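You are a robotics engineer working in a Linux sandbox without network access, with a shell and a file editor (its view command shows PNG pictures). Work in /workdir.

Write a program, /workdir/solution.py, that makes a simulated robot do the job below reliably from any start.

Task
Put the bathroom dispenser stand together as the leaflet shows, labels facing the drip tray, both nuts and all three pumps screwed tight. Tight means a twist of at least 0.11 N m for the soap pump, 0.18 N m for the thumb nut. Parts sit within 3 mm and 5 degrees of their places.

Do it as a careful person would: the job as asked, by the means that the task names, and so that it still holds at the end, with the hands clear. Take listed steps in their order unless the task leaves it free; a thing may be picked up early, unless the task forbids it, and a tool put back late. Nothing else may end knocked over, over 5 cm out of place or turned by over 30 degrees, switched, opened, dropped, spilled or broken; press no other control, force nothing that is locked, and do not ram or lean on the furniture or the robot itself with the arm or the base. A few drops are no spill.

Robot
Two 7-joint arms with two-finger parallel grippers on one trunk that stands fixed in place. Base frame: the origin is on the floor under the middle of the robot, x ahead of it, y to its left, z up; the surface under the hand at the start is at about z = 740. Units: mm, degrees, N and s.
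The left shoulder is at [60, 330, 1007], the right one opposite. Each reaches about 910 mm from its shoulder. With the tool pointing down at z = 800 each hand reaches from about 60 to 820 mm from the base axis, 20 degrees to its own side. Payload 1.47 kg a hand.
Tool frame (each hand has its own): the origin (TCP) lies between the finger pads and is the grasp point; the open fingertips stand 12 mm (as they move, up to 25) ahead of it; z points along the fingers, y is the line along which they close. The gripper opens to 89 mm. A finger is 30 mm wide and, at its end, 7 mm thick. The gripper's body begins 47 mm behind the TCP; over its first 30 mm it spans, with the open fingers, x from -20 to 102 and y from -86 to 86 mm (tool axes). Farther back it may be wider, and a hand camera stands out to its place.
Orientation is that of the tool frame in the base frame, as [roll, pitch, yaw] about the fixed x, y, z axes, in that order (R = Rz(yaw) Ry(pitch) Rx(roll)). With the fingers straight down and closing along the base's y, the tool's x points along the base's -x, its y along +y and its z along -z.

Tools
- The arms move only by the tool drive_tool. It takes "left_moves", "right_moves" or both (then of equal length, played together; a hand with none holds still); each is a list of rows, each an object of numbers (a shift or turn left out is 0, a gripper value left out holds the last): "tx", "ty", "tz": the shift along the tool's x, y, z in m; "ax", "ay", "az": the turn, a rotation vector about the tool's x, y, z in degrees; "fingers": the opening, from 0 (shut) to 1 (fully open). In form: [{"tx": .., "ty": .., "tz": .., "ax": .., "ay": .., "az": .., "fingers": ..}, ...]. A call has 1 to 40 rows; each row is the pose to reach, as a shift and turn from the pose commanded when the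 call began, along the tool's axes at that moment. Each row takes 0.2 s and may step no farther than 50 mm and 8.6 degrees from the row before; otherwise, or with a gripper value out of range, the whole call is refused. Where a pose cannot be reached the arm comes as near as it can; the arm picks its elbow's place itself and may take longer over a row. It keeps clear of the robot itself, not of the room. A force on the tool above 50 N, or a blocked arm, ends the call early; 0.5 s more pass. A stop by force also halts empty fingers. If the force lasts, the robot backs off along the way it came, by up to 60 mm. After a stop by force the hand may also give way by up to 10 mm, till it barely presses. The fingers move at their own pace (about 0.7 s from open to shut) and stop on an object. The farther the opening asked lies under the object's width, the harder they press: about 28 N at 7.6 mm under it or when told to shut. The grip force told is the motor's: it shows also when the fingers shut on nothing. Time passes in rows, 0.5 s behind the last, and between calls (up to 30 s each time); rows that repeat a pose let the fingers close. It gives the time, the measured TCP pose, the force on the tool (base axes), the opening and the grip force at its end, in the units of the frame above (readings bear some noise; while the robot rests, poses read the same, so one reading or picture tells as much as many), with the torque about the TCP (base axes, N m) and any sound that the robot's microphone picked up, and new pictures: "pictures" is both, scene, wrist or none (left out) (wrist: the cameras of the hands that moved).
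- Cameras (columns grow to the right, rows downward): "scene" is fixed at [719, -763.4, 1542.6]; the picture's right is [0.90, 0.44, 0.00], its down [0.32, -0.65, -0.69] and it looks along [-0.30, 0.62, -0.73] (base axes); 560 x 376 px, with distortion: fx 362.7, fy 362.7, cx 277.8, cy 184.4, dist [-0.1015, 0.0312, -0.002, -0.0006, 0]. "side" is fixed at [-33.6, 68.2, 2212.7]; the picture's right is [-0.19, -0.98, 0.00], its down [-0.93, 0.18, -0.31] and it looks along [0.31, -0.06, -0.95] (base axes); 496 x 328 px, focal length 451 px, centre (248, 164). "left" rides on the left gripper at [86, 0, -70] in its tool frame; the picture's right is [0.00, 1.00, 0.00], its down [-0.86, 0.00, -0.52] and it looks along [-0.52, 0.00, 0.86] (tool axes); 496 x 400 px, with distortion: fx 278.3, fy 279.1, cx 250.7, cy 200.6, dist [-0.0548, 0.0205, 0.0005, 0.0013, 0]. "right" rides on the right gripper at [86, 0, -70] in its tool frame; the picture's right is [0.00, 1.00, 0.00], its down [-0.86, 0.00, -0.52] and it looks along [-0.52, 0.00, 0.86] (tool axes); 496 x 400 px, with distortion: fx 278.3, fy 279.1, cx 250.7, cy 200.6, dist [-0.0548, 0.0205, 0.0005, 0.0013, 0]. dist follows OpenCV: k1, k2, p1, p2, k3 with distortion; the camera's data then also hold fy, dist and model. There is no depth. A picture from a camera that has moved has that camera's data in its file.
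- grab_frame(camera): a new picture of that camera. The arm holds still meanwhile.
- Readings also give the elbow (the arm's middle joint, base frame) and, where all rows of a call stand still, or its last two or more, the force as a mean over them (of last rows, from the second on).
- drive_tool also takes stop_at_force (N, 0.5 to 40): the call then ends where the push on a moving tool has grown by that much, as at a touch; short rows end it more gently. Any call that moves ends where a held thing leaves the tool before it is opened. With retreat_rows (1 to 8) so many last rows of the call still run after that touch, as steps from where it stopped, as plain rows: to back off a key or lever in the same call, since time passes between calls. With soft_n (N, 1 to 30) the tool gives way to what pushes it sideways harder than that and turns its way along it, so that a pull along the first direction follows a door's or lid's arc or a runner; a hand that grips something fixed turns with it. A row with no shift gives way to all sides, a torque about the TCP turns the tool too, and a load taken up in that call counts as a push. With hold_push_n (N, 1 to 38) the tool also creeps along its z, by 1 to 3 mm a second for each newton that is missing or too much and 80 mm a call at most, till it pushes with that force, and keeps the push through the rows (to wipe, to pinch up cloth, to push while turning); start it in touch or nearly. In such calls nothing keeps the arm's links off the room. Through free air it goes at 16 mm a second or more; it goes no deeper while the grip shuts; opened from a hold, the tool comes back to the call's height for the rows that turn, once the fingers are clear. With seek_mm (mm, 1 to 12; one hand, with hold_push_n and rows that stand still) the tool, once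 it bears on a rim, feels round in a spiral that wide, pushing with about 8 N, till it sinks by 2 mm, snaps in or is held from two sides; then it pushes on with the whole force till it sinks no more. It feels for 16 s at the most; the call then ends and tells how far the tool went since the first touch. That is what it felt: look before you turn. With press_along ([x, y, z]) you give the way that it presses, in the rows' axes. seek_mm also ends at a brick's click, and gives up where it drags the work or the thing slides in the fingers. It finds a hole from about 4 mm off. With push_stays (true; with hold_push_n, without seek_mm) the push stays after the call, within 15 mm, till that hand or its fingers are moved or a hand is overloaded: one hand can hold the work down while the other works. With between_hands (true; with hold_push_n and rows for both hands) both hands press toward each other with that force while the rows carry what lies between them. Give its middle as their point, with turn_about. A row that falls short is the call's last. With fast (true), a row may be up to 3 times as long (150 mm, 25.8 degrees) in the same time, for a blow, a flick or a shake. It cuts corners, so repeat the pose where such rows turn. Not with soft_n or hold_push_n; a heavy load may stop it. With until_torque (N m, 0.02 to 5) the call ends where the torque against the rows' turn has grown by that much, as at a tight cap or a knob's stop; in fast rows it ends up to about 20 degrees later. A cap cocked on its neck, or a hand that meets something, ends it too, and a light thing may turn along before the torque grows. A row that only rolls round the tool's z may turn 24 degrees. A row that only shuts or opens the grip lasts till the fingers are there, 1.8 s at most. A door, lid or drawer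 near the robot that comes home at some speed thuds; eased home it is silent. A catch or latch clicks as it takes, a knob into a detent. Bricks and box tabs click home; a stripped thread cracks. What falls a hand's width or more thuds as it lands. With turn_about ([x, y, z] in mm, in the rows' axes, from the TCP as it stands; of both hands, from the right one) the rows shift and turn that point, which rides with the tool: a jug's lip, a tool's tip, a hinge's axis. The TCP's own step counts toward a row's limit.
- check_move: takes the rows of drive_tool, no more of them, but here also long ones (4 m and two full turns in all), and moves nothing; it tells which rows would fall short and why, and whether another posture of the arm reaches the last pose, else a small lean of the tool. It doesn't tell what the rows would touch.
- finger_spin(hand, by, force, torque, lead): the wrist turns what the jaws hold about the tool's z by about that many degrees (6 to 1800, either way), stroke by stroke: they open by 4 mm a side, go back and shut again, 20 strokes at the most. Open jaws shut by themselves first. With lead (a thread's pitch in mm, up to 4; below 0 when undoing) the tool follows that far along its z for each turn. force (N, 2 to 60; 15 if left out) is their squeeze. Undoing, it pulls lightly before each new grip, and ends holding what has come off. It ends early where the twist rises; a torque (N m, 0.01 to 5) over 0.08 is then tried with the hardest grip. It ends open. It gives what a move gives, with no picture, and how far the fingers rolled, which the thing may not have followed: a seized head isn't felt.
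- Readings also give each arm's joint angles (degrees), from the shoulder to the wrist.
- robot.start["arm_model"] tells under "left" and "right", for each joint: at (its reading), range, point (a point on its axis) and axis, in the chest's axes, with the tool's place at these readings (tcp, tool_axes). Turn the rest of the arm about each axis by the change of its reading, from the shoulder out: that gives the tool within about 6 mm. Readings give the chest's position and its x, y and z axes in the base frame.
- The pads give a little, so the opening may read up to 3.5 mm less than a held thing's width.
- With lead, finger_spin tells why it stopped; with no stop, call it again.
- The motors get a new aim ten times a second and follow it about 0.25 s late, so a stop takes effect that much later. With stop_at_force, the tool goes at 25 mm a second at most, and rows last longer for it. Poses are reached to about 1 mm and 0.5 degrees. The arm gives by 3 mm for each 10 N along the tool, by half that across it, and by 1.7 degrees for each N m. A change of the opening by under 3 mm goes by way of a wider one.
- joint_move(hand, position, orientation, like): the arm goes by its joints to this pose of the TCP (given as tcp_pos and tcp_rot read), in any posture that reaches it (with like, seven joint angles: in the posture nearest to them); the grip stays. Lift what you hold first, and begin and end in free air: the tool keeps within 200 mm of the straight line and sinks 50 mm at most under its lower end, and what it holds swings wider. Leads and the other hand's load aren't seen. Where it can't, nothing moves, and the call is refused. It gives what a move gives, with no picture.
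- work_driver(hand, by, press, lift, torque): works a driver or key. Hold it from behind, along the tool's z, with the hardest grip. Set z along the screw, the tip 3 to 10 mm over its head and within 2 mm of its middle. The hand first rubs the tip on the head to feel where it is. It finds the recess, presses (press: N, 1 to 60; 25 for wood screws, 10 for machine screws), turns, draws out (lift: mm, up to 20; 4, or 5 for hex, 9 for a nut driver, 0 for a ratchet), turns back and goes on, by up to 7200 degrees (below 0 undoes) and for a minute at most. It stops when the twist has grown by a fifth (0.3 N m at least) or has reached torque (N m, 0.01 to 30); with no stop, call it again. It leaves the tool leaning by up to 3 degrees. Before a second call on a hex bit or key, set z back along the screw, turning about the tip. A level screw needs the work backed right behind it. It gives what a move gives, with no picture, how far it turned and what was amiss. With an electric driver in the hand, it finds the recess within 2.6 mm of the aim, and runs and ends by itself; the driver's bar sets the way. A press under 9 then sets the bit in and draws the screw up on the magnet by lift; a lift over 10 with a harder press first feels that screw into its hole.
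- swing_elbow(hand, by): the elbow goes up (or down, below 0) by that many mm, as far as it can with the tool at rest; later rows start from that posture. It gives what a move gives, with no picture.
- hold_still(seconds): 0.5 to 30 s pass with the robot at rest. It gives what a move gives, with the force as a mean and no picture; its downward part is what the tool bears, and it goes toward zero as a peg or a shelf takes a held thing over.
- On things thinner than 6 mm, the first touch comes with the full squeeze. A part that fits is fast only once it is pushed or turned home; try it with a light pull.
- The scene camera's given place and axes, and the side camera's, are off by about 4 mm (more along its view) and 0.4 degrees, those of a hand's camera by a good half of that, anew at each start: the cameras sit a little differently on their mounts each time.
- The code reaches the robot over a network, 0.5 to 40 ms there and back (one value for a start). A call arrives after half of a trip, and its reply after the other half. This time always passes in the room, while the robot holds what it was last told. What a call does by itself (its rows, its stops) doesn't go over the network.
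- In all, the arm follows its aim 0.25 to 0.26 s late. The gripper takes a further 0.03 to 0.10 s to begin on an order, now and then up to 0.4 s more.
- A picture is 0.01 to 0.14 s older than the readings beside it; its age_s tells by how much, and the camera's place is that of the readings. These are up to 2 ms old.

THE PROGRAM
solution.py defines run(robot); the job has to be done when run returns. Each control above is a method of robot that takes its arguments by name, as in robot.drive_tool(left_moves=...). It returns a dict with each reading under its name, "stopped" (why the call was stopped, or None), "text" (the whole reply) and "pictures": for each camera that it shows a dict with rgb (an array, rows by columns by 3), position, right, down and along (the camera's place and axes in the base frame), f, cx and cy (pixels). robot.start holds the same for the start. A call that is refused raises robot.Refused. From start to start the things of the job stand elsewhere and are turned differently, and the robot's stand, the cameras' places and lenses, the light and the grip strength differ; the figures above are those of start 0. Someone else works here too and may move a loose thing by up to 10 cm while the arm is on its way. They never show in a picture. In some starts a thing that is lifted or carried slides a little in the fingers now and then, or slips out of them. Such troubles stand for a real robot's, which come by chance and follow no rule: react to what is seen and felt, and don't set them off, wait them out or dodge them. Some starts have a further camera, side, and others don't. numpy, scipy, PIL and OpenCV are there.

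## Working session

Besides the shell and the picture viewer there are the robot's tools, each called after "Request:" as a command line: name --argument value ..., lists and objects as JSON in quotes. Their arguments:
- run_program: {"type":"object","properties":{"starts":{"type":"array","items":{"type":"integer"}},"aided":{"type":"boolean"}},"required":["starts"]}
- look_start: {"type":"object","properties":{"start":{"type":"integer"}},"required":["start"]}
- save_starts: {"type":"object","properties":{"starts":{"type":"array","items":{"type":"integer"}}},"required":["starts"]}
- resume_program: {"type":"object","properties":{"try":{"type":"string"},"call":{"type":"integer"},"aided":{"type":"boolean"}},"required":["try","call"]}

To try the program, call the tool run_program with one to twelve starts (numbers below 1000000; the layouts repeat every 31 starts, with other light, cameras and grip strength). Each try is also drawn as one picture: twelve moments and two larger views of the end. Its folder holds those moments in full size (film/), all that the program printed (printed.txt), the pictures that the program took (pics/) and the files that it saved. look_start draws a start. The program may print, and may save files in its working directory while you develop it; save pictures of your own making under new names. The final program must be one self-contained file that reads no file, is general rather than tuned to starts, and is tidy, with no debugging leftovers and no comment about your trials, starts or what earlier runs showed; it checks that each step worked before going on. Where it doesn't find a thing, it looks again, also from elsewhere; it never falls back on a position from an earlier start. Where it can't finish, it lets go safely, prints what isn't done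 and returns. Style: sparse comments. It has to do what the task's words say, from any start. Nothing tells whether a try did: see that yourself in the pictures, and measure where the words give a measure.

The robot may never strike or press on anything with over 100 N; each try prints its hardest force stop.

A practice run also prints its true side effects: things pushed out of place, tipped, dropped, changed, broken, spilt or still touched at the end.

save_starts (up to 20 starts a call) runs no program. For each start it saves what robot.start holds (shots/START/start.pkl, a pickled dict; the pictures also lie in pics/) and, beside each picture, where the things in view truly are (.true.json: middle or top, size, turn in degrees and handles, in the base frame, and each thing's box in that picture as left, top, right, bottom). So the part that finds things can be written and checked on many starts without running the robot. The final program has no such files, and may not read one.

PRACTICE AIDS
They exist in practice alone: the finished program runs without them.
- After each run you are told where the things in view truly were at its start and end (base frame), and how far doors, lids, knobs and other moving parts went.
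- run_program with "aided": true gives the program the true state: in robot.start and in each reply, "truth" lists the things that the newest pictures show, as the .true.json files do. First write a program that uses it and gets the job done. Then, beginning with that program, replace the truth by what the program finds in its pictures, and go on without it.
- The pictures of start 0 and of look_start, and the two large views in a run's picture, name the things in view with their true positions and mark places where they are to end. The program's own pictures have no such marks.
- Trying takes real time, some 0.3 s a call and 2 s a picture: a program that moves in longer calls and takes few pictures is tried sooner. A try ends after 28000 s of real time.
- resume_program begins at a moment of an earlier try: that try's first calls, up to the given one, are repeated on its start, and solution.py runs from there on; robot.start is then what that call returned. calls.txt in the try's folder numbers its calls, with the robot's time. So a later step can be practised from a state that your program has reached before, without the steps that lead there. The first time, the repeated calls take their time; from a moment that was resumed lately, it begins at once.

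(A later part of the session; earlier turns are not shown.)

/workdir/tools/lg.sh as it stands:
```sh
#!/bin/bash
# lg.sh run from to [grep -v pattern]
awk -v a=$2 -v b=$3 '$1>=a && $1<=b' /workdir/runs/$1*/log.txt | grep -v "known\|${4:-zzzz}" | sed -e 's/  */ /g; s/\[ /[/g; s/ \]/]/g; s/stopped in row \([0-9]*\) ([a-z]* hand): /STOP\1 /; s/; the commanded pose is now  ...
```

```bash
cd /workdir; W=200 tools/lg.sh 031_start149 352 430 "support\|evidence\| fit \|best_fit\|install"
```

```text
 352 611.0 > l d1 [0 0 0 0 0 0] @[415.2 -218.5 773] q[45 64 27 53 -27 79 -22] F[0.2 0.9 0.7] T[-0.04, 0.02, -0.01] w45.2
 353 611.8 > l d1 [-0.4 0.6 0.3 0 0 0] {f6} @[414.4 -217.8 773.2] q[45 64 27 53 -27 79 -22] F[0.1 0.2 0.1] T[0.01, -0.03, 0.02] w45.2
 354 612.9 > l d1 [0 0 0 0 0 0] @[414.3 -217.7 772.8] q[45 64 27 53 -27 79 -22] F[0.5 0 -0.7] T[-0.06, -0.03, 0.0] w31.5
 355 615.2 > l d2 [-8.4 2.7 -44.1 0 0 0] {f14} @[413.8 -218.2 818.6] q[46 61 27 51 -26 84 -23] F[-0.7 0.5 -0.5] T[-0.01, 0.01, -0.02] w31.5
 355 615.2 = take soap pump [422.3 -190.8 803.9] yaw-30.0 tilt100.4 | true [424.0, -190.0, 758.0] -35.0 102 err[-1.7 -0.8 45.9] 
 355 615.2 put soap pump [422.3 -190.8 803.9] yaw-30.0 tilt100.4 | true [424.0, -190.0, 758.0] -35.0 102 err[-1.7 -0.8 45.9] grasp([16 4.3 75] z[-0.97, -0.26, -0.0]) place([495.7 -84.5 800.6] base=sha
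 356 620.5 > l d23 [-174.5 -81.8 -135.1 -29.5 93.7 41.4] @[505.8 -72.7 977] q[-14 74 65 69 25 88 -107] F[-0.8 -0.8 -0.8] T[0.01, -0.01, 0.01] w31.5
 357 620.5 look left [552.4 -25.3 1061.1]
 357 620.5 = in_hand True soap pump [499.1 -91.9 953.4] yaw29.7 tilt1.7 | true [500.0, -93.0, 952.0] 31.0 1 err[-0.9 1.1 1.4] [0.9 0 0.7] 
 357 620.5 = check_stand 
 358 622.8 > l d1 [-1.9 0.1 1.4 0 -1.6 0.1] @[505 -73 974.4] q[-14 73 64 70 25 87 -107] F[1 0.3 -0.7] T[0.01, 0.01, 0.01] w31.5
 358 622.8 lower 3 False
 359 624.5 > l d2 [-28 0 0.8 0 0 0] {f6} @[505.2 -73.6 947.1] q[-13 76 63 69 24 87 -109] F[0.5 -0.2 -0.7] T[0.02, 0.05, 0.03] w31.5
 360 625.2 > l d1 [0.8 -0.8 -0.6 0 0 -0.6] {f6} @[506 -73 947.6] q[-13 76 63 68 24 88 -108] F[0.4 -0.2 -0.8] T[0.02, 0.0, -0.01] w31.5
 361 626.0 > l d1 [0.4 -0.6 0.1 0 -0.1 0.4] {f6} @[506.5 -73.8 949] q[-13 76 63 68 24 87 -108] F[0.6 0.4 0.3] T[0.01, 0.04, 0.02] w31.5
 362 629.1 > l d3 [-64.2 1.3 2.4 0 0.1 0.2] {f6} @[505.3 -73.3 884.3] q[-11 81 60 66 21 87 -113] F[0.7 -0.1 0.3] T[0.02, -0.06, -0.04] w31.5
 363 629.8 > l d1 [0.6 -0.8 -0.4 0 0 0] {f6} @[506 -72.9 885.1] q[-11 81 60 65 21 88 -113] F[-0.2 0.3 -0.1] T[-0.03, 0.01, -0.01] w31.5
 364 630.5 > l d1 [0.1 -0.7 0.2 0 0 0] {f6} @[506.2 -74 885.2] q[-11 81 60 65 21 88 -113] F[0.8 0.2 -0.5] T[0.01, -0.01, 0.01] w31.5
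 365 631.3 > l d1 [-3.7 1.5 0.3 0 0 0] {f6} @[504.9 -73.2 881.9] q[-11 81 60 65 21 87 -113] F[-0.5 0.9 0] T[-0.02, 0.0, 0.04] w31.5
 366 632.0 > l d1 [0.2 -1.1 -0.6 0 0 0] {f6} @[505.5 -74.3 881.8] q[-11 82 60 65 21 87 -113] F[-0.3 -0.4 0] T[0.01, -0.01, 0.0] w31.5
 367 632.7 > l d1 [0.3 -0.2 -0.8 0 0 0] {f6} @[506.1 -73.8 881.7] q[-11 82 60 65 21 88 -113] F[0.4 0 0.9] T[0.01, -0.03, -0.01] w31.5
 368 634.1 > l d4 [-13.5 0 0.4 0 0 0] {f6} @[506.3 -73.4 876.4] q[-10 82 60 64 21 88 -113] F[0.7 0 -0.3] T[-0.03, 0.05, -0.03] w31.5 STOP4  changed by as much as was asked; the commanded pose now lies
 368 634.1 = lower True 
 369 635.2 > l d1 [0 0 0 0 0 0] @[506.3 -73.4 876.4] q[-10 82 60 64 21 88 -113] F[0.1 -0.3 -0.4] T[0.0, 0.0, -0.03] w39.8
 370 636.4 > l d3 [41.2 -0.1 -43.6 0 0 0] @[536.3 -44.9 918.5] q[-10 81 61 56 21 95 -109] F[0.2 -0.4 0.4] T[-0.03, -0.02, 0.0] w39.8
 370 636.4 = put soap pump [500.2 -92.5 851] yaw29.6 | true [500.0, -93.0, 952.0] 31.0 1 err[0.2 0.5 -101] 
 370 636.4 = bring soap pump [500.2 -92.5 851] yaw29.6 | true [500.0, -93.0, 952.0] 31.0 1 err[0.2 0.5 -101] cpu13
 370 636.4 aim_spout soap pump [500.2 -92.5 851] yaw29.6 | true [500.0, -93.0, 952.0] 31.0 1 err[0.2 0.5 -101]
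 371 637.9 > l swing0 {'by': 300} @[536.2 -44.6 917.9] q[1 71 31 54 48 104 -119] F[0.4 -0.3 0.4] T[-0.02, -0.01, 0.02] w39.8 left hand out of reach, approached as far as the arm can: row 1
 372 642.6 > l d20 [79.9 1 62.7 -10.2 -103.6 13.4] @[491.2 -86.8 996.6] q[40 23 13 84 -22 72 -92] F[-0.3 0.8 0] T[-0.07, 0.0, -0.01] w0.0
 373 642.6 look left [405.2 -136 1037.5]
 374 645.2 > l d9 [-64.9 40.3 53.9 4.9 48.8 -30.6] @[536.5 -15.3 961.5] q[11 26 16 90 29 70 -105] F[-0.4 0.6 -1.3] T[-0.01, 0.0, 0.03] w0.0
 375 645.2 look left [519.3 -43.4 1063.5]
 375 645.2 make_sure soap pump [500.2 -92.5 851] yaw29.6 | true [505.0, -89.0, 858.0] 10.0 10 err[-4.8 -3.5 -7] did not stay on its thread
 375 645.2 settle_upright 0.16 soap pump [500.7 -89.8 851.2] yaw26.2 | true [505.0, -89.0, 858.0] 10.0 10 err[-4.3 -0.8 -6.8]
 375 645.2 in_seat False 
 375 645.2 !! make_sure the soap pump did not stay on its thread
 375 645.2 !! aim_spout the soap pump did not stay on its thread
 375 645.2 !! fasten the soap pump did not stay on its thread
 375 645.2 recover
 375 645.2 review
 375 645.2 measure_stand
 376 647.6 > l d5 [-114.9 35.4 4.9 0 5 0] @[551 82.6 893.4] q[1 28 14 97 32 70 -121] F[0 -0.3 0.6] T[-0.01, 0.02, 0.02] w0.0
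 377 647.6 look left [538 62.5 997.9]
 378 650.5 > l d11 [107.9 1 36.8 20 -36.2 -57.8] @[497.8 -8.3 934.3] q[34 18 4 99 -1 63 -21] F[0.2 0 0.5] T[0.03, -0.01, -0.02] w0.0
 379 650.5 look left [539.8 -82.1 999.8]
 380 653.9 > l d14 [1.3 55.6 9.6 17 -15.7 88.8] @[449.6 -38.4 923] q[38 13 14 111 -29 57 -83] F[0.7 0.6 -0.5] T[0.03, 0.01, 0.03] w0.0
 381 653.9 look left [360.6 -88.9 954.9]
 381 653.9 = measure_stand 
 381 653.9 settle_upright 0.58 drip tray [532.3 0.6 759.5] yaw108.1 | true [532.0, 1.0, 760.0] -72.0 0 err[0.3 -0.4 -0.5]
 381 653.9 in_seat True 
 381 653.9 = review cpu2
 381 653.9 hunt soap pump None
 381 653.9 inspect soap pump None 200
 382 657.1 > l d4 [13.8 -70.5 -61.6 0 5 0] @[455 -117.6 976.4] q[43 24 14 86 -22 71 -86] F[-0.2 -0.6 0.2] T[0.0, 0.01, 0.03] w0.0
 383 657.1 look left [369 -166.9 1017.3]
 384 661.1 > l d16 [-45.1 101.2 36.1 14.7 39 -91.2] @[451 -2.7 952.9] q[28 -6 11 138 40 19 -55] F[0.1 0.9 -0.4] T[0.02, -0.02, 0.0] w0.0
 385 661.1 look left [466.2 -31.1 1055.2]
 386 663.1 > l d6 [92 0 26.2 0 -30 0] @[496.5 -80.7 984.4] q[35 22 10 87 -3 68 -15] F[-0.2 -0.2 -0.3] T[-0.01, -0.02, 0.02] w0.0
 387 663.1 look left [535.7 -149.6 1056.6]
 388 666.3 > l d13 [9.8 -53.3 8.3 -9.2 -15.7 -89.9] @[547.8 -63.1 976.8] q[34 40 -1 59 15 89 62] F[0.6 -0.4 0.3] T[0.02, 0.0, -0.01] w0.0
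 389 666.3 look left [633.9 -13.8 1017.4]
 389 666.3 = spot 1.18 soap pump [504.6 -88.6 857.7] yaw9.2 tilt9.9 | true [505.0, -89.0, 858.0] 10.0 10 err[-0.4 0.4 -0.3] cpu18
 389 666.3 = inspect True soap pump [504.6 -88.6 857.7] yaw9.2 tilt9.9 | true [505.0, -89.0, 858.0] 10.0 10 err[-0.4 0.4 -0.3] cpu18
 389 666.3 = hunt soap pump [504.6 -88.6 857.7] yaw9.2 tilt9.9 | true [505.0, -89.0, 858.0] 10.0 10 err[-0.4 0.4 -0.3] cpu18
 389 666.3 = recover cpu20
 389 666.3 draw_stand_near
 389 666.3 = draw_stand_near 
 389 666.3 fasten
 389 666.3 = fasten 
 389 666.3 fasten
 389 666.3 = fasten 
 389 666.3 fasten
 389 666.3 bring soap pump [504.6 -88.6 857.7] yaw9.2 tilt9.9 | true [505.0, -89.0, 858.0] 10.0 10 err[-0.4 0.4 -0.3]
 389 666.3 = plan_step soap pump [504.6 -88.6 857.7] yaw9.2 tilt9.9 | true [505.0, -89.0, 858.0] 10.0 10 err[-0.4 0.4 -0.3] 
 390 690.5 > l d20 [46.8 -663.1 -193.3 -1.4 15.8 -9.9] @[298.6 559.9 1147.4] q[-6 -30 -26 112 -13 96 10] F[-0.3 0 -0.4] T[0.02, -0.04, 0.02] w0.0
 391 695.0 > r d20 [-166.9 -511.5 184.4 -11.8 -4.9 -138.8] @[502.6 -61.4 967.4] q[5 15 34 100 -17 73 -55] F[0.7 0.4 -0.1] T[0.02, -0.01, 0.02] w45.0
 392 695.0 look right [488.4 35.4 1021.7]
 392 695.0 = confirm True soap pump [504.5 -88.5 857.5] yaw9.6 tilt9.6 | true [505.0, -89.0, 858.0] 10.0 10 err[-0.5 0.5 -0.5] 
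 392 695.0 take soap pump [504.5 -88.5 857.5] yaw9.6 tilt9.6 | true [505.0, -89.0, 858.0] 10.0 10 err[-0.5 0.5 -0.5] pick(right w31.6 at[0 0 86.6] z[0 0 -1] lift[110 0 30])
 393 699.2 > r d3 [0 -0.3 70.1 -0.2 0.2 -0.3] {f6} @[503.3 -75.3 897.1] q[2 18 35 109 -21 63 -53] F[-0.1 0 0.4] T[-0.01, -0.01, 0.01] w45.0
 394 700.0 > r d1 [2.8 -0.9 5 0 0 0] {f6} @[502.5 -72.8 891.6] q[2 19 35 109 -22 62 -52] F[-1 0.1 0] T[-0.01, 0.02, -0.02] w45.0
 395 701.1 > r d1 [0 0 0 0 0 0] @[502.5 -72.6 891.7] q[2 19 35 109 -22 62 -52] F[-0.1 0 0.9] T[0.03, -0.01, 0.03] w31.9
 396 702.6 > r d5 [-23.1 108.3 -27 0 0 0] {f14} @[509.3 -72.8 894.1] q[2 20 34 107 -22 64 -53] F[-2.6 -1.1 -0.3] T[-0.05, 0.05, -0.02] w31.9 STOP1  changed by as much as was asked; the commanded pose 
 397 703.5 > r d1 [0.8 -7.2 2.4 -0.8 0 0.1] {f6} @[502.9 -72.9 892.4] q[2 18 34 110 -22 61 -52] F[0.1 0.7 1.3] T[-0.01, 0.01, 0.0] w31.9
 398 704.4 > r d1 [0 0 0 0 0 0] @[502.9 -72.9 891.3] q[2 18 34 110 -22 61 -52] F[0.3 0.2 0.3] T[0.0, 0.01, 0.01] w45.9
 399 705.5 > r d3 [0 0 -75 0 0 0] @[499.5 -60.5 966] q[3 14 36 102 -18 71 -55] F[-0.6 -1.1 0.3] T[0.02, -0.03, -0.01] w45.9
 399 705.5 !! take the soap pump did not come up with the hand
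 399 705.5 !! bring the soap pump did not come up with the hand
 399 705.5 !! fasten the soap pump did not come up with the hand
 399 705.5 recover
 399 705.5 review
 399 705.5 measure_stand
 400 706.6 > r swing0 {'by': 300} @[500 -60.4 965.7] q[3 14 36 102 -18 71 -55] F[0.3 -1.1 -0.3] T[-0.01, 0.0, 0.0] w45.9 right hand out of reach, approached as far as the arm can: row 1
 401 708.5 > r d7 [55.2 11.9 22.9 3.4 8.5 39.5] @[503 -7.9 934.6] q[8 19 32 101 -12 63 -16] F[0.2 0.6 0.6] T[0.04, 0.02, -0.01] w0.1
 402 708.5 look right [547.1 67.9 1004]
 403 712.0 > r d14 [1.3 55.6 9.6 17 -15.7 88.8] @[552.5 -34.3 924.7] q[11 32 18 81 8 79 55] F[-0.6 0 -0.1] T[0.01, -0.02, 0.0] w0.1
 404 712.0 look right [643.6 -88.8 959.9]
 405 715.3 > r d12 [-141.7 0 86.1 0 60 0] @[410.6 47.9 894.2] q[47 16 16 116 -51 63 123] F[0 -0.3 0.3] T[0.01, 0.02, 0.02] w0.1
 406 715.3 look right [429 35 1003.8]
 407 719.5 > r d18 [102.2 55.6 44.6 -14.8 -46.7 92.3] @[477.1 -56 924.1] q[25 -2 6 134 20 31 135] F[0 -0.4 1.1] T[-0.03, 0.02, -0.01] w0.1
 408 719.5 look right [422.6 -148 957.1]
 408 719.5 = measure_stand cpu2
 408 719.5 settle_upright 0.48 drip tray [532.2 0.6 760.2] yaw108.0 | true [532.0, 1.0, 760.0] -72.0 0 err[0.2 -0.4 0.2]
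 408 719.5 in_seat True 
 408 719.5 = review cpu3
 408 719.5 hunt soap pump None
 408 719.5 inspect soap pump None 200
 409 723.4 > r d4 [43.7 -40.3 -73 0 5 0] @[476.9 -134.4 978.4] q[20 -11 2 132 14 47 133] F[-0.7 0.8 1.1] T[0.01, 0.01, -0.04] w0.1
 410 723.4 look right [423.8 -223.5 1020.2]
 411 726.8 > r d13 [-51.2 -53.3 14.5 -24.6 0 -86.6] @[550.2 -114.1 977.9] q[16 20 3 88 11 82 46] F[-1 -1 -1] T[0.01, 0.03, 0.01] w0.1
 412 726.8 look right [638.4 -166.7 1022.2]
 413 729.4 > r d9 [-142.4 0 63.8 0 50 0] @[416.5 -36.4 952.6] q[41 -3 13 128 -41 58 107] F[0.8 0.4 -0.3] T[0.01, 0.03, 0.01] w0.1
 414 729.4 look right [443.3 -54.1 1059.8]
 415 733.1 > r d15 [96.3 -53.3 38.3 14.7 -39 -91.2] @[530.6 -41 976.5] q[23 29 16 76 -13 90 -20] F[-0.6 0.2 0] T[-0.02, -0.02, 0.02] w0.1
 416 733.1 look right [582.8 47.4 1021]
 416 733.1 = spot 1.13 soap pump [504.9 -88.8 857.4] yaw9.0 tilt10.6 | true [505.0, -89.0, 858.0] 10.0 10 err[-0.1 0.2 -0.6] cpu18
 416 733.1 = inspect True soap pump [504.9 -88.8 857.4] yaw9.0 tilt10.6 | true [505.0, -89.0, 858.0] 10.0 10 err[-0.1 0.2 -0.6] cpu19
 416 733.1 = hunt soap pump [504.9 -88.8 857.4] yaw9.0 tilt10.6 | true [505.0, -89.0, 858.0] 10.0 10 err[-0.1 0.2 -0.6] cpu19
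 416 733.1 = recover cpu22
 416 733.1 draw_stand_near
 416 733.1 = draw_stand_near 
 416 733.1 fasten
 416 733.1 = fasten 
 416 733.1 fasten
 416 733.1 = fasten 
 416 733.1 fasten
 416 733.1 bring soap pump [504.9 -88.8 857.4] yaw9.0 tilt10.6 | true [505.0, -89.0, 858.0] 10.0 10 err[-0.1 0.2 -0.6]
 416 733.1 = plan_step soap pump [504.9 -88.8 857.4] yaw9.0 tilt10.6 | true [505.0, -89.0, 858.0] 10.0 10 err[-0.1 0.2 -0.6] 
 417 755.1 > r d7 [-23.2 -13 18.8 -5.9 4.4 -38.6] @[505.6 -58.6 965.2] q[16 16 22 97 -14 75 -58] F[0.1 -0.8 -0.4] T[-0.01, 0.0, -0.01] w45.8
 418 755.1 look right [493.4 38.9 1018.7]
 418 755.1 = confirm True soap pump [504.9 -88.8 857.3] yaw9.0 tilt10.6 | true [505.0, -89.0, 858.0] 10.0 10 err[-0.1 0.2 -0.7] 
 418 755.1 take soap pump [504.9 -88.8 857.3] yaw9.0 tilt10.6 | true [505.0, -89.0, 858.0] 10.0 10 err[-0.1 0.2 -0.7] pick(right w31.6 at[0 0 86.6] z[0 0 -1] lift[110 0 30])
 419 759.6 > r d3 [0.1 -0.1 70.1 -0.2 -0.1 0] {f6} @[504.6 -69.1 896.2] q[15 18 21 106 -16 64 -56] F[-0.1 0.7 -0.6] T[-0.04, -0.02, -0.03] w45.8
 420 760.4 > r d1 [-3.1 -0.8 5.6 0 0 0] {f6} @[503.7 -73.5 890.7] q[15 18 20 107 -16 63 -56] F[0 0.3 0.3] T[0.01, 0.0, 0.02] w45.8
 421 761.3 > r d1 [0 0 0 0 0 0] @[503.9 -73.6 890.8] q[15 18 20 107 -16 63 -56] F[0.1 -0.5 -0.3] T[-0.01, -0.05, 0.02] w32.2
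 422 762.8 > r d5 [-23.2 107 -31.8 0 0 0] {f14} @[510.3 -74.2 893] q[15 19 20 105 -16 65 -57] F[-3.6 -1.3 2.7] T[0.01, 0.05, -0.04] w32.2 STOP1  changed by as much as was asked; the commanded pose now
 423 763.5 > r d1 [2.2 -5.8 1.7 0.2 0 0] {f6} @[504.3 -73.2 891.3] q[15 18 20 107 -16 64 -56] F[0.1 0.8 0] T[-0.02, 0.01, 0.02] w32.2
 424 764.5 > r d1 [0 0 0 0 0 0] @[504.3 -73.2 891.4] q[15 18 20 107 -16 64 -56] F[0.1 0.5 0.7] T[-0.03, -0.01, 0.01] w46.0
 425 765.6 > r d3 [0 0 -75 0 0 0] @[505.5 -59.4 966.1] q[16 16 22 98 -14 75 -58] F[-0.6 0 -0.1] T[0.02, 0.01, -0.02] w46.0
 425 765.6 !! take the soap pump did not come up with the hand
 425 765.6 !! bring the soap pump did not come up with the hand
 425 765.6 !! fasten the soap pump did not come up with the hand
 425 765.6 recover
 425 765.6 review
 425 765.6 measure_stand
 426 767.0 > r d3 [54.3 7.4 21.5 -2 9.5 9.2] @[504.3 -10 934.7] q[16 17 22 102 -8 62 -48] F[-0.6 -0.1 0.3] T[0.0, 0.02, 0.0] w0.0
 427 767.0 look right [505.1 78.1 1003.7]
 428 769.9 > r d10 [-91.3 53.7 40.9 10 39.1 -28.9] @[557.9 -102.5 896.5] q[-12 30 27 97 26 69 -119] F[0.6 0.3 0.4] T[-0.03, -0.02, 0.04] w0.0
 429 769.9 look right [545.5 -81.8 1005.7]
 430 773.5 > r d14 [123.8 -48.2 62.2 9.9 -54.2 -61.8] @[447.7 -9.7 923] q[8 0 36 130 -25 37 -118] F[-0.5 0.2 0.2] T[0.0, -0.02, 0.0] w0.0
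```

```bash
cd /workdir; W=200 tools/lg.sh 031_start149 430 600 "look\|support\|evidence\| fit \|best_fit\|> [lr] \|install\|fasten\|draw_stand\|review\|in_seat\|plan_step\|measure_stand\|inspect\|lower\|recover"
```

```text
 431 773.5 settle_upright 0.52 drip tray [531.8 1.5 761.3] yaw108.1 | true [532.0, 1.0, 760.0] -72.0 0 err[-0.2 0.5 1.3]
 431 773.5 hunt soap pump None
 440 786.5 = spot 0.80 soap pump [505.6 -89.5 858.6] yaw15.1 tilt9.6 | true [505.0, -91.0, 858.0] 10.0 9 err[0.6 1.5 0.6] cpu20
 448 820.5 = spot 0.63 soap pump [513.4 -82.5 851.3] yaw70.3 | true [506.0, -92.0, 851.0] 12.0 0 err[7.4 9.5 0.3] cpu16
 467 859.9 = spot 0.78 soap pump [841.4 -708.2 790.1] yaw-134.7 tilt177.3 | true [656.0, -486.0, 758.0] -34.0 102 err[185.4 -222.2 32.1] cpu11
 470 875.4 = spot 0.00 soap pump None cpu4
 474 885.7 = spot 0.00 soap pump None cpu2
 474 885.7 = spot 0.00 soap pump None cpu2
 474 885.7 = spot 0.00 soap pump None cpu9
 481 910.8 = spot 0.00 soap pump None cpu3
 481 910.8 = spot 0.00 soap pump None cpu2
 481 910.8 = spot 0.00 soap pump None cpu2
 481 910.8 = spot 0.00 soap pump None cpu2
 481 910.8 = spot 1.29 soap pump [505.4 -91.7 850.4] yaw12.3 | true [506.0, -92.0, 851.0] 12.0 0 err[-0.6 0.3 -0.6] cpu14
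 481 910.8 = hunt soap pump [505.4 -91.7 850.4] yaw12.3 | true [506.0, -92.0, 851.0] 12.0 0 err[-0.6 0.3 -0.6] cpu94
 481 910.8 aim_spout soap pump [505.4 -91.7 850.4] yaw12.3 | true [506.0, -92.0, 851.0] 12.0 0 err[-0.6 0.3 -0.6]
 485 941.2 make_sure soap pump [505.4 -91.7 850.4] yaw12.3 | true [506.0, -92.0, 851.0] 12.0 0 err[-0.6 0.3 -0.6] did not stay on its thread
 485 941.2 settle_upright 0.44 soap pump [505.5 -90.8 850.6] yaw12.9 | true [506.0, -92.0, 851.0] 12.0 0 err[-0.5 1.2 -0.4]
 485 941.2 = make_sure soap pump [505.5 -90.8 850.6] yaw12.9 | true [506.0, -92.0, 851.0] 12.0 0 err[-0.5 1.2 -0.4] 
 502 967.5 make_sure soap pump [512.2 -79.1 850.6] yaw107.4 | true [514.0, -79.0, 851.0] 106.0 0 err[-1.8 -0.1 -0.4] did not stay on its thread
 502 967.5 settle_upright 0.32 soap pump [512.7 -79.5 850.7] yaw106.4 | true [514.0, -79.0, 851.0] 106.0 0 err[-1.3 -0.5 -0.3]
 502 967.5 !! make_sure the soap pump did not stay on its thread
 502 967.5 !! aim_spout the soap pump did not stay on its thread
 512 989.1 settle_upright 0.46 drip tray [532.8 0.8 759] yaw108.0 | true [532.0, 1.0, 760.0] -72.0 0 err[0.8 -0.2 -1]
 512 989.1 hunt soap pump None
 519 1000.9 = spot 1.32 soap pump [512.9 -79.3 850.9] yaw106.5 | true [514.0, -79.0, 851.0] 106.0 0 err[-1.1 -0.3 -0.1] cpu15
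 519 1000.9 = hunt soap pump [512.9 -79.3 850.9] yaw106.5 | true [514.0, -79.0, 851.0] 106.0 0 err[-1.1 -0.3 -0.1] cpu16
 519 1000.9 aim_spout soap pump [512.9 -79.3 850.9] yaw106.5 | true [514.0, -79.0, 851.0] 106.0 0 err[-1.1 -0.3 -0.1]
 524 1021.1 make_sure soap pump [512.9 -79.3 850.9] yaw106.5 | true [514.0, -79.0, 851.0] 106.0 0 err[-1.1 -0.3 -0.1] did not stay on its thread
 524 1021.1 settle_upright 0.44 soap pump [512.7 -78.9 851] yaw106.6 | true [514.0, -79.0, 851.0] 106.0 0 err[-1.3 0.1 0]
 524 1021.1 = make_sure soap pump [512.7 -78.9 851] yaw106.6 | true [514.0, -79.0, 851.0] 106.0 0 err[-1.3 0.1 0] 
 524 1021.1 = aim_spout soap pump [512.7 -78.9 851] yaw106.6 | true [514.0, -79.0, 851.0] 106.0 0 err[-1.3 0.1 0] 
 524 1021.1 screw soap pump [512.7 -78.9 851] yaw106.6 | true [514.0, -79.0, 851.0] 106.0 0 err[-1.3 0.1 0]
 549 1063.8 tighten
 555 1070.6 = tighten True 
 560 1075.8 = screw soap pump [513.1 -82 851] yaw87.2 | true [514.0, -79.0, 851.0] 106.0 0 err[-0.9 -3 0] 
 560 1075.8 make_sure soap pump [513.1 -82 845.4] yaw87.2 | true [514.0, -79.0, 851.0] 106.0 0 err[-0.9 -3 -5.6] is not all the way down
 564 1081.0 settle_upright 0.41 soap pump [513.2 -80.2 845.4] yaw104.6 | true [514.0, -80.0, 845.0] 105.0 0 err[-0.8 -0.2 0.4]
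 564 1081.0 = make_sure soap pump [513.2 -80.2 845.4] yaw104.6 | true [514.0, -80.0, 845.0] 105.0 0 err[-0.8 -0.2 0.4] 
 564 1081.0 bring soap pump [603.8 -434.6 758] yaw-126.4 tilt101.1 | true [604.0, -436.0, 758.0] -135.0 102 err[-0.2 1.4 0]
 567 1090.5 = confirm True soap pump [604 -434.8 757.8] yaw-133.6 tilt101.4 | true [604.0, -436.0, 758.0] -135.0 102 err[0 1.2 -0.2] 
 567 1090.5 = confirm True soap pump [654 -487 756.9] yaw-24.8 tilt103.3 | true [656.0, -486.0, 758.0] -34.0 102 err[-2 -1 -1.1] 
 567 1090.5 take soap pump [604 -434.8 757.8] yaw-133.6 tilt101.4 | true [604.0, -436.0, 758.0] -135.0 102 err[0 1.2 -0.2] pick(right w31.6 at[14.4 8.3 70] z[-0.9 -0.5 0] lift[0 0 45])
 572 1100.5 = take soap pump [602.2 -433.4 801.9] yaw-133.6 tilt101.4 | true [604.0, -436.0, 758.0] -135.0 102 err[-1.8 2.6 43.9] 
 572 1100.5 put soap pump [602.2 -433.4 801.9] yaw-133.6 tilt101.4 | true [604.0, -436.0, 758.0] -135.0 102 err[-1.8 2.6 43.9] grasp([14.4 8.3 70] z[-0.87, -0.5, 0.0]) place([483.1 -15.2 800.6] base=c
 574 1107.8 = in_hand True soap pump [481.8 -8.5 951.5] yaw152.3 tilt6.0 | true [486.0, -7.0, 954.0] 156.0 3 err[-4.2 -1.5 -2.5] [1.3 -0.1 -11.7] 
 574 1107.8 !! check_stand the stand is not where it was
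 574 1107.8 !! put the stand is not where it was
 574 1107.8 !! bring the stand is not where it was
 574 1107.8 set_aside
 575 1107.8 = in_hand True soap pump [482.3 -8.6 951.7] yaw152.3 tilt5.6 | true [486.0, -7.0, 955.0] 156.0 3 err[-3.7 -1.6 -3.3] [-0.2 -0.2 0.8] 
 575 1107.8 put soap pump [482.3 -8.6 951.7] yaw152.3 tilt5.6 | true [486.0, -7.0, 955.0] 156.0 3 err[-3.7 -1.6 -3.3] grasp([11.1 6.2 70.2] z[-0.86, -0.5, 0.1]) place([653.6 -436.2 770.5] base=None)
 578 1120.4 = in_hand True soap pump [606.5 -434.9 804.5] yaw-139.5 tilt104.3 | true [604.0, -436.0, 801.0] -143.0 101 err[2.5 1.1 3.5] [-0.8 0.2 -4.4] 
 582 1126.5 = put soap pump [604 -434.8 757.8] yaw-133.6 tilt101.4 | true [604.0, -436.0, 801.0] -143.0 101 err[0 1.2 -43.2] 
 582 1126.5 = set_aside cpu3
 592 1143.0 settle_upright 0.53 drip tray [532 0.4 759.7] yaw107.8 | true [532.0, 1.0, 760.0] -72.0 0 err[0 -0.6 -0.3]
 592 1143.0 bring soap pump [604 -434.8 757.8] yaw-133.6 tilt101.4 | true [602.0, -437.0, 758.0] -136.0 102 err[2 2.2 -0.2]
 594 1149.5 = confirm True soap pump [602.3 -436.3 758.4] yaw-133.5 tilt102.0 | true [602.0, -437.0, 758.0] -136.0 102 err[0.3 0.7 0.4] 
 594 1149.5 = confirm True soap pump [654.2 -490 757] yaw-22.7 tilt101.5 | true [655.0, -490.0, 758.0] -33.0 102 err[-0.8 0 -1] 
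 594 1149.5 take soap pump [602.3 -436.3 758.4] yaw-133.5 tilt102.0 | true [602.0, -437.0, 758.0] -136.0 102 err[0.3 0.7 0.4] pick(right w31.6 at[17.2 4.6 80.3] z[-0.8 -0.2 -0.5] lift[0 0 45])
 599 1158.7 = take soap pump [603.6 -436.2 804.4] yaw-133.5 tilt102.0 | true [602.0, -437.0, 758.0] -136.0 102 err[1.6 0.8 46.4] 
 599 1158.7 put soap pump [603.6 -436.2 804.4] yaw-133.5 tilt102.0 | true [602.0, -437.0, 758.0] -136.0 102 err[1.6 0.8 46.4] grasp([17.2 4.6 80.3] z[-0.84, -0.22, -0.5]) place([483 -15.2 800.6] base=
```

```bash
cd /workdir; export OMP_NUM_THREADS=1 OPENBLAS_NUM_THREADS=1; cat tools/show.py | head -40; cat tools/dev.py | head -50; W=200 tools/lg.sh 031_start139 522 548 "look\|support\|evidence\| fit \|best_fit\|> [lr] \|install\|fasten\|draw_stand\|plan_step\|inspect\|lower"; grep "dispenser stand\|known stand" runs/031_start139/log.txt runs/031_start149/log.txt | head
```

```text
# show.py run n1 n2 ... : draws the model known at each look
exec(open('/workdir/tools/dev.py').read())
Ls=looks(sys.argv[1]); ims=[]
for n in sys.argv[2:]:
    L=Ls[min(Ls,key=lambda k:abs(k-int(n)))]; v=viewof(L); T=known(thingsof(L))
    im=draw(v,[] if os.environ.get('RAW') else T,s=float(os.environ.get('S',1.3)),blockers=T); cv2.putText(im,str(L['n']),(5,20),0,.7,(0,255,255),2); ims.append(im)
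montage(ims,int(os.environ.get('C',2)),'/workdir/view/show.png')
import sys; sys.path.append("/workdir/tools")
import sys,os,glob,pickle,json,time
import numpy as np, cv2
_src=''.join(open(f).read() for f in sorted(glob.glob('/workdir/src/p[0-9]*.py')))
open('/tmp/_lib.py','w').write(_src)
exec(compile(_src,'/tmp/_lib.py','exec'))
def snapf(d,i): return pickle.load(open(glob.glob(f'{d}/snap_{i:03d}_*.pkl')[0],'rb'))+(glob.glob(f'{d}/snap_{i:03d}_*.pkl')[0].split('_')[-1][:-4],)
def toolpose(L,h): return frame(Rotation.from_euler('xyz',L[h+'_tcp_rot'],degrees=True).as_matrix(),L[h+'_tcp_pos'])
def loadviews(d,idx,mounts=None):
    mounts=mounts if mounts is not None else {}
    out=[]
    for i in idx:
        P,L,c=snapf(d,i); m=mounts.setdefault(c,np.zeros(6))
        v=View(P,m,toolpose(L,c),L[c+'_grip_width']) if c in('left','right') else View(P,m)
        v.cam=c; v.L=L; out.append(v)
    return out
def draw(view,things,s=2,blockers=None,crop=None,mask=False,own=False):
    im=np.clip((view.smooth[...,::-1]/255.)**0.7*280,0,255).astype(np.uint8)
    if mask: im[view.free<.5]=im[view.free<.5]//2+np.array([60,0,0],np.uint8)
    im=cv2.resize(im,None,fx=s,fy=s,interpolation=cv2.INTER_CUBIC)
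    for t in things:
        m=EdgeMatch(t,view,things if blockers is None else blockers,2,own=own)
        for p,q in zip(view.project(m.points),m.support()):
            cv2.circle(im,tuple(np.round(((p+.5)*s-.5)*8).astype(int)),6,(0,int(255*min(1,q*2)),int(255*(1-q))),-1,cv2.LINE_AA,3)
    if crop is not None:
        c=(view.project(crop[0])*s).astype(int); h=crop[1]
        im=cv2.getRectSubPix(im,(2*h,2*crop[-1]),tuple(map(float,c)))
    return im
def montage(ims,cols,out):
    H=max(i.shape[0] for i in ims);W=max(i.shape[1] for i in ims)
    ims=[np.pad(i,((0,H-i.shape[0]),(0,W-i.shape[1]),(0,0))) for i in ims]
    while len(ims)%cols: ims.append(ims[0]*0)
    cv2.imwrite(out,np.vstack([np.hstack(ims[i:i+cols]) for i in range(0,len(ims),cols)]))
np.set_printoptions(suppress=True,linewidth=180,precision=2)
def truths(d):
    out={}
    for f in sorted(glob.glob(d+'/snap_*.pkl')):
        for t in pickle.load(open(f,'rb'))[1].get('truth',[]): out[(t['name'],tuple(np.round(np.array(t['centre'])/15)))]=t
    L=[]
    for t in out.values():
        if not any(u['name']==t['name'] and norm(np.subtract(u['centre'],t['centre']))<6 for u in L): L.append(t)
    return L
def tpose(t): return upright(*t['centre'][:2],t['yaw'],t['foot_top_z'][0])@shift(y=1 if 'stand' in t['name'] else 0)
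from PIL import Image
def looks(run):
    """the looks of a logged run, by call number"""
    d=glob.glob(f'/workdir/runs/{run}')[0]; out={}; f=open(d+'/looks.pkl','rb')
    pics=sorted((p for p in glob.glob(d+'/pics/*.png') if not os.path.basename(p).startswith('000_')),key=lambda p:int(os.path.basename(p).split('_')[0]))
    for p in pics:
        try: L=pickle.load(f)
 522 933.3 = in_hand True soap pump [538.1 25.9 934.8] yaw163.2 tilt33.0 | true [537.0, 25.0, 933.0] 163.0 36 err[1.1 0.9 1.8] [-8.7 0 -11.1] 
 522 933.3 = check_stand 
 529 956.9 = in_hand True soap pump [553.2 28.2 968.4] yaw163.8 tilt14.1 | true [553.0, 27.0, 951.0] 166.0 9 err[0.2 1.2 17.4] [12.3 0 -6.3] 
 529 956.9 !! check_stand the stand is not where it was
 529 956.9 !! put the stand is not where it was
 529 956.9 !! bring the stand is not where it was
 529 956.9 recover
 529 956.9 set_aside
 530 956.9 = in_hand True soap pump [553 28.4 969.5] yaw163.9 tilt15.0 | true [553.0, 27.0, 951.0] 166.0 9 err[0 1.4 18.5] [1.4 0 0.1] 
 530 956.9 put soap pump [553 28.4 969.5] yaw163.9 tilt15.0 | true [553.0, 27.0, 951.0] 166.0 9 err[0 1.4 18.5] grasp([17.9 0.4 68] z[-0.83, -0.0, -0.55]) place([330.5 -110.1 770.1] base=None)
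 532 966.2 = in_hand True soap pump [378 -127.6 804.8] yaw18.3 tilt100.8 | true [363.0, -118.0, 814.0] -15.0 126 err[15 -9.6 -9.2] [2.1 0 0.7] 
 536 972.8 = put soap pump [377.3 -126.8 757.7] yaw15.6 tilt102.0 | true [363.0, -118.0, 814.0] -15.0 126 err[14.3 -8.8 -56.3] 
 536 972.8 = set_aside cpu4
 536 972.8 review
 536 972.8 measure_stand
 543 983.4 = measure_stand 
 543 983.4 settle_upright 0.70 drip tray [497.9 80.4 760.2] yaw86.2 | true [499.0, 80.0, 760.0] -94.0 0 err[-1.1 0.4 0.2]
 543 983.4 in_seat True 
 543 983.4 = review cpu3
 543 983.4 = recover cpu6
 543 983.4 bring soap pump [377.3 -126.8 757.7] yaw15.6 tilt102.0 | true [355.0, -111.0, 758.0] 22.0 102 err[22.3 -15.8 -0.3]
 545 988.2 = confirm True soap pump [367.8 -122 764.1] yaw-92.8 tilt108.5 | true [355.0, -111.0, 758.0] 22.0 102 err[12.8 -11 6.1] 
 548 999.9 take soap pump [367.8 -122 764.1] yaw-92.8 tilt108.5 | true [355.0, -111.0, 758.0] 22.0 102 err[12.8 -11 6.1] pick(left w31.6 at[17.2 -9.9 75.3] z[-0.8 0.5 -0.3] lift[0 0 45])
runs/031_start139/log.txt:  35   89.6  known stand [532.4  90.1 803. ] yaw-91.2 tilt0.0 | true [532.0, 90.0, 803.0] -91.0 0 err[0.4 0.1 0. ]
runs/031_start149/log.txt:  34   88.6  known stand [497.7 -10.2 803. ] yaw105.0 tilt0.0 | true [498.0, -10.0, 803.0] 105.0 0 err[-0.3 -0.2  0. ]
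```

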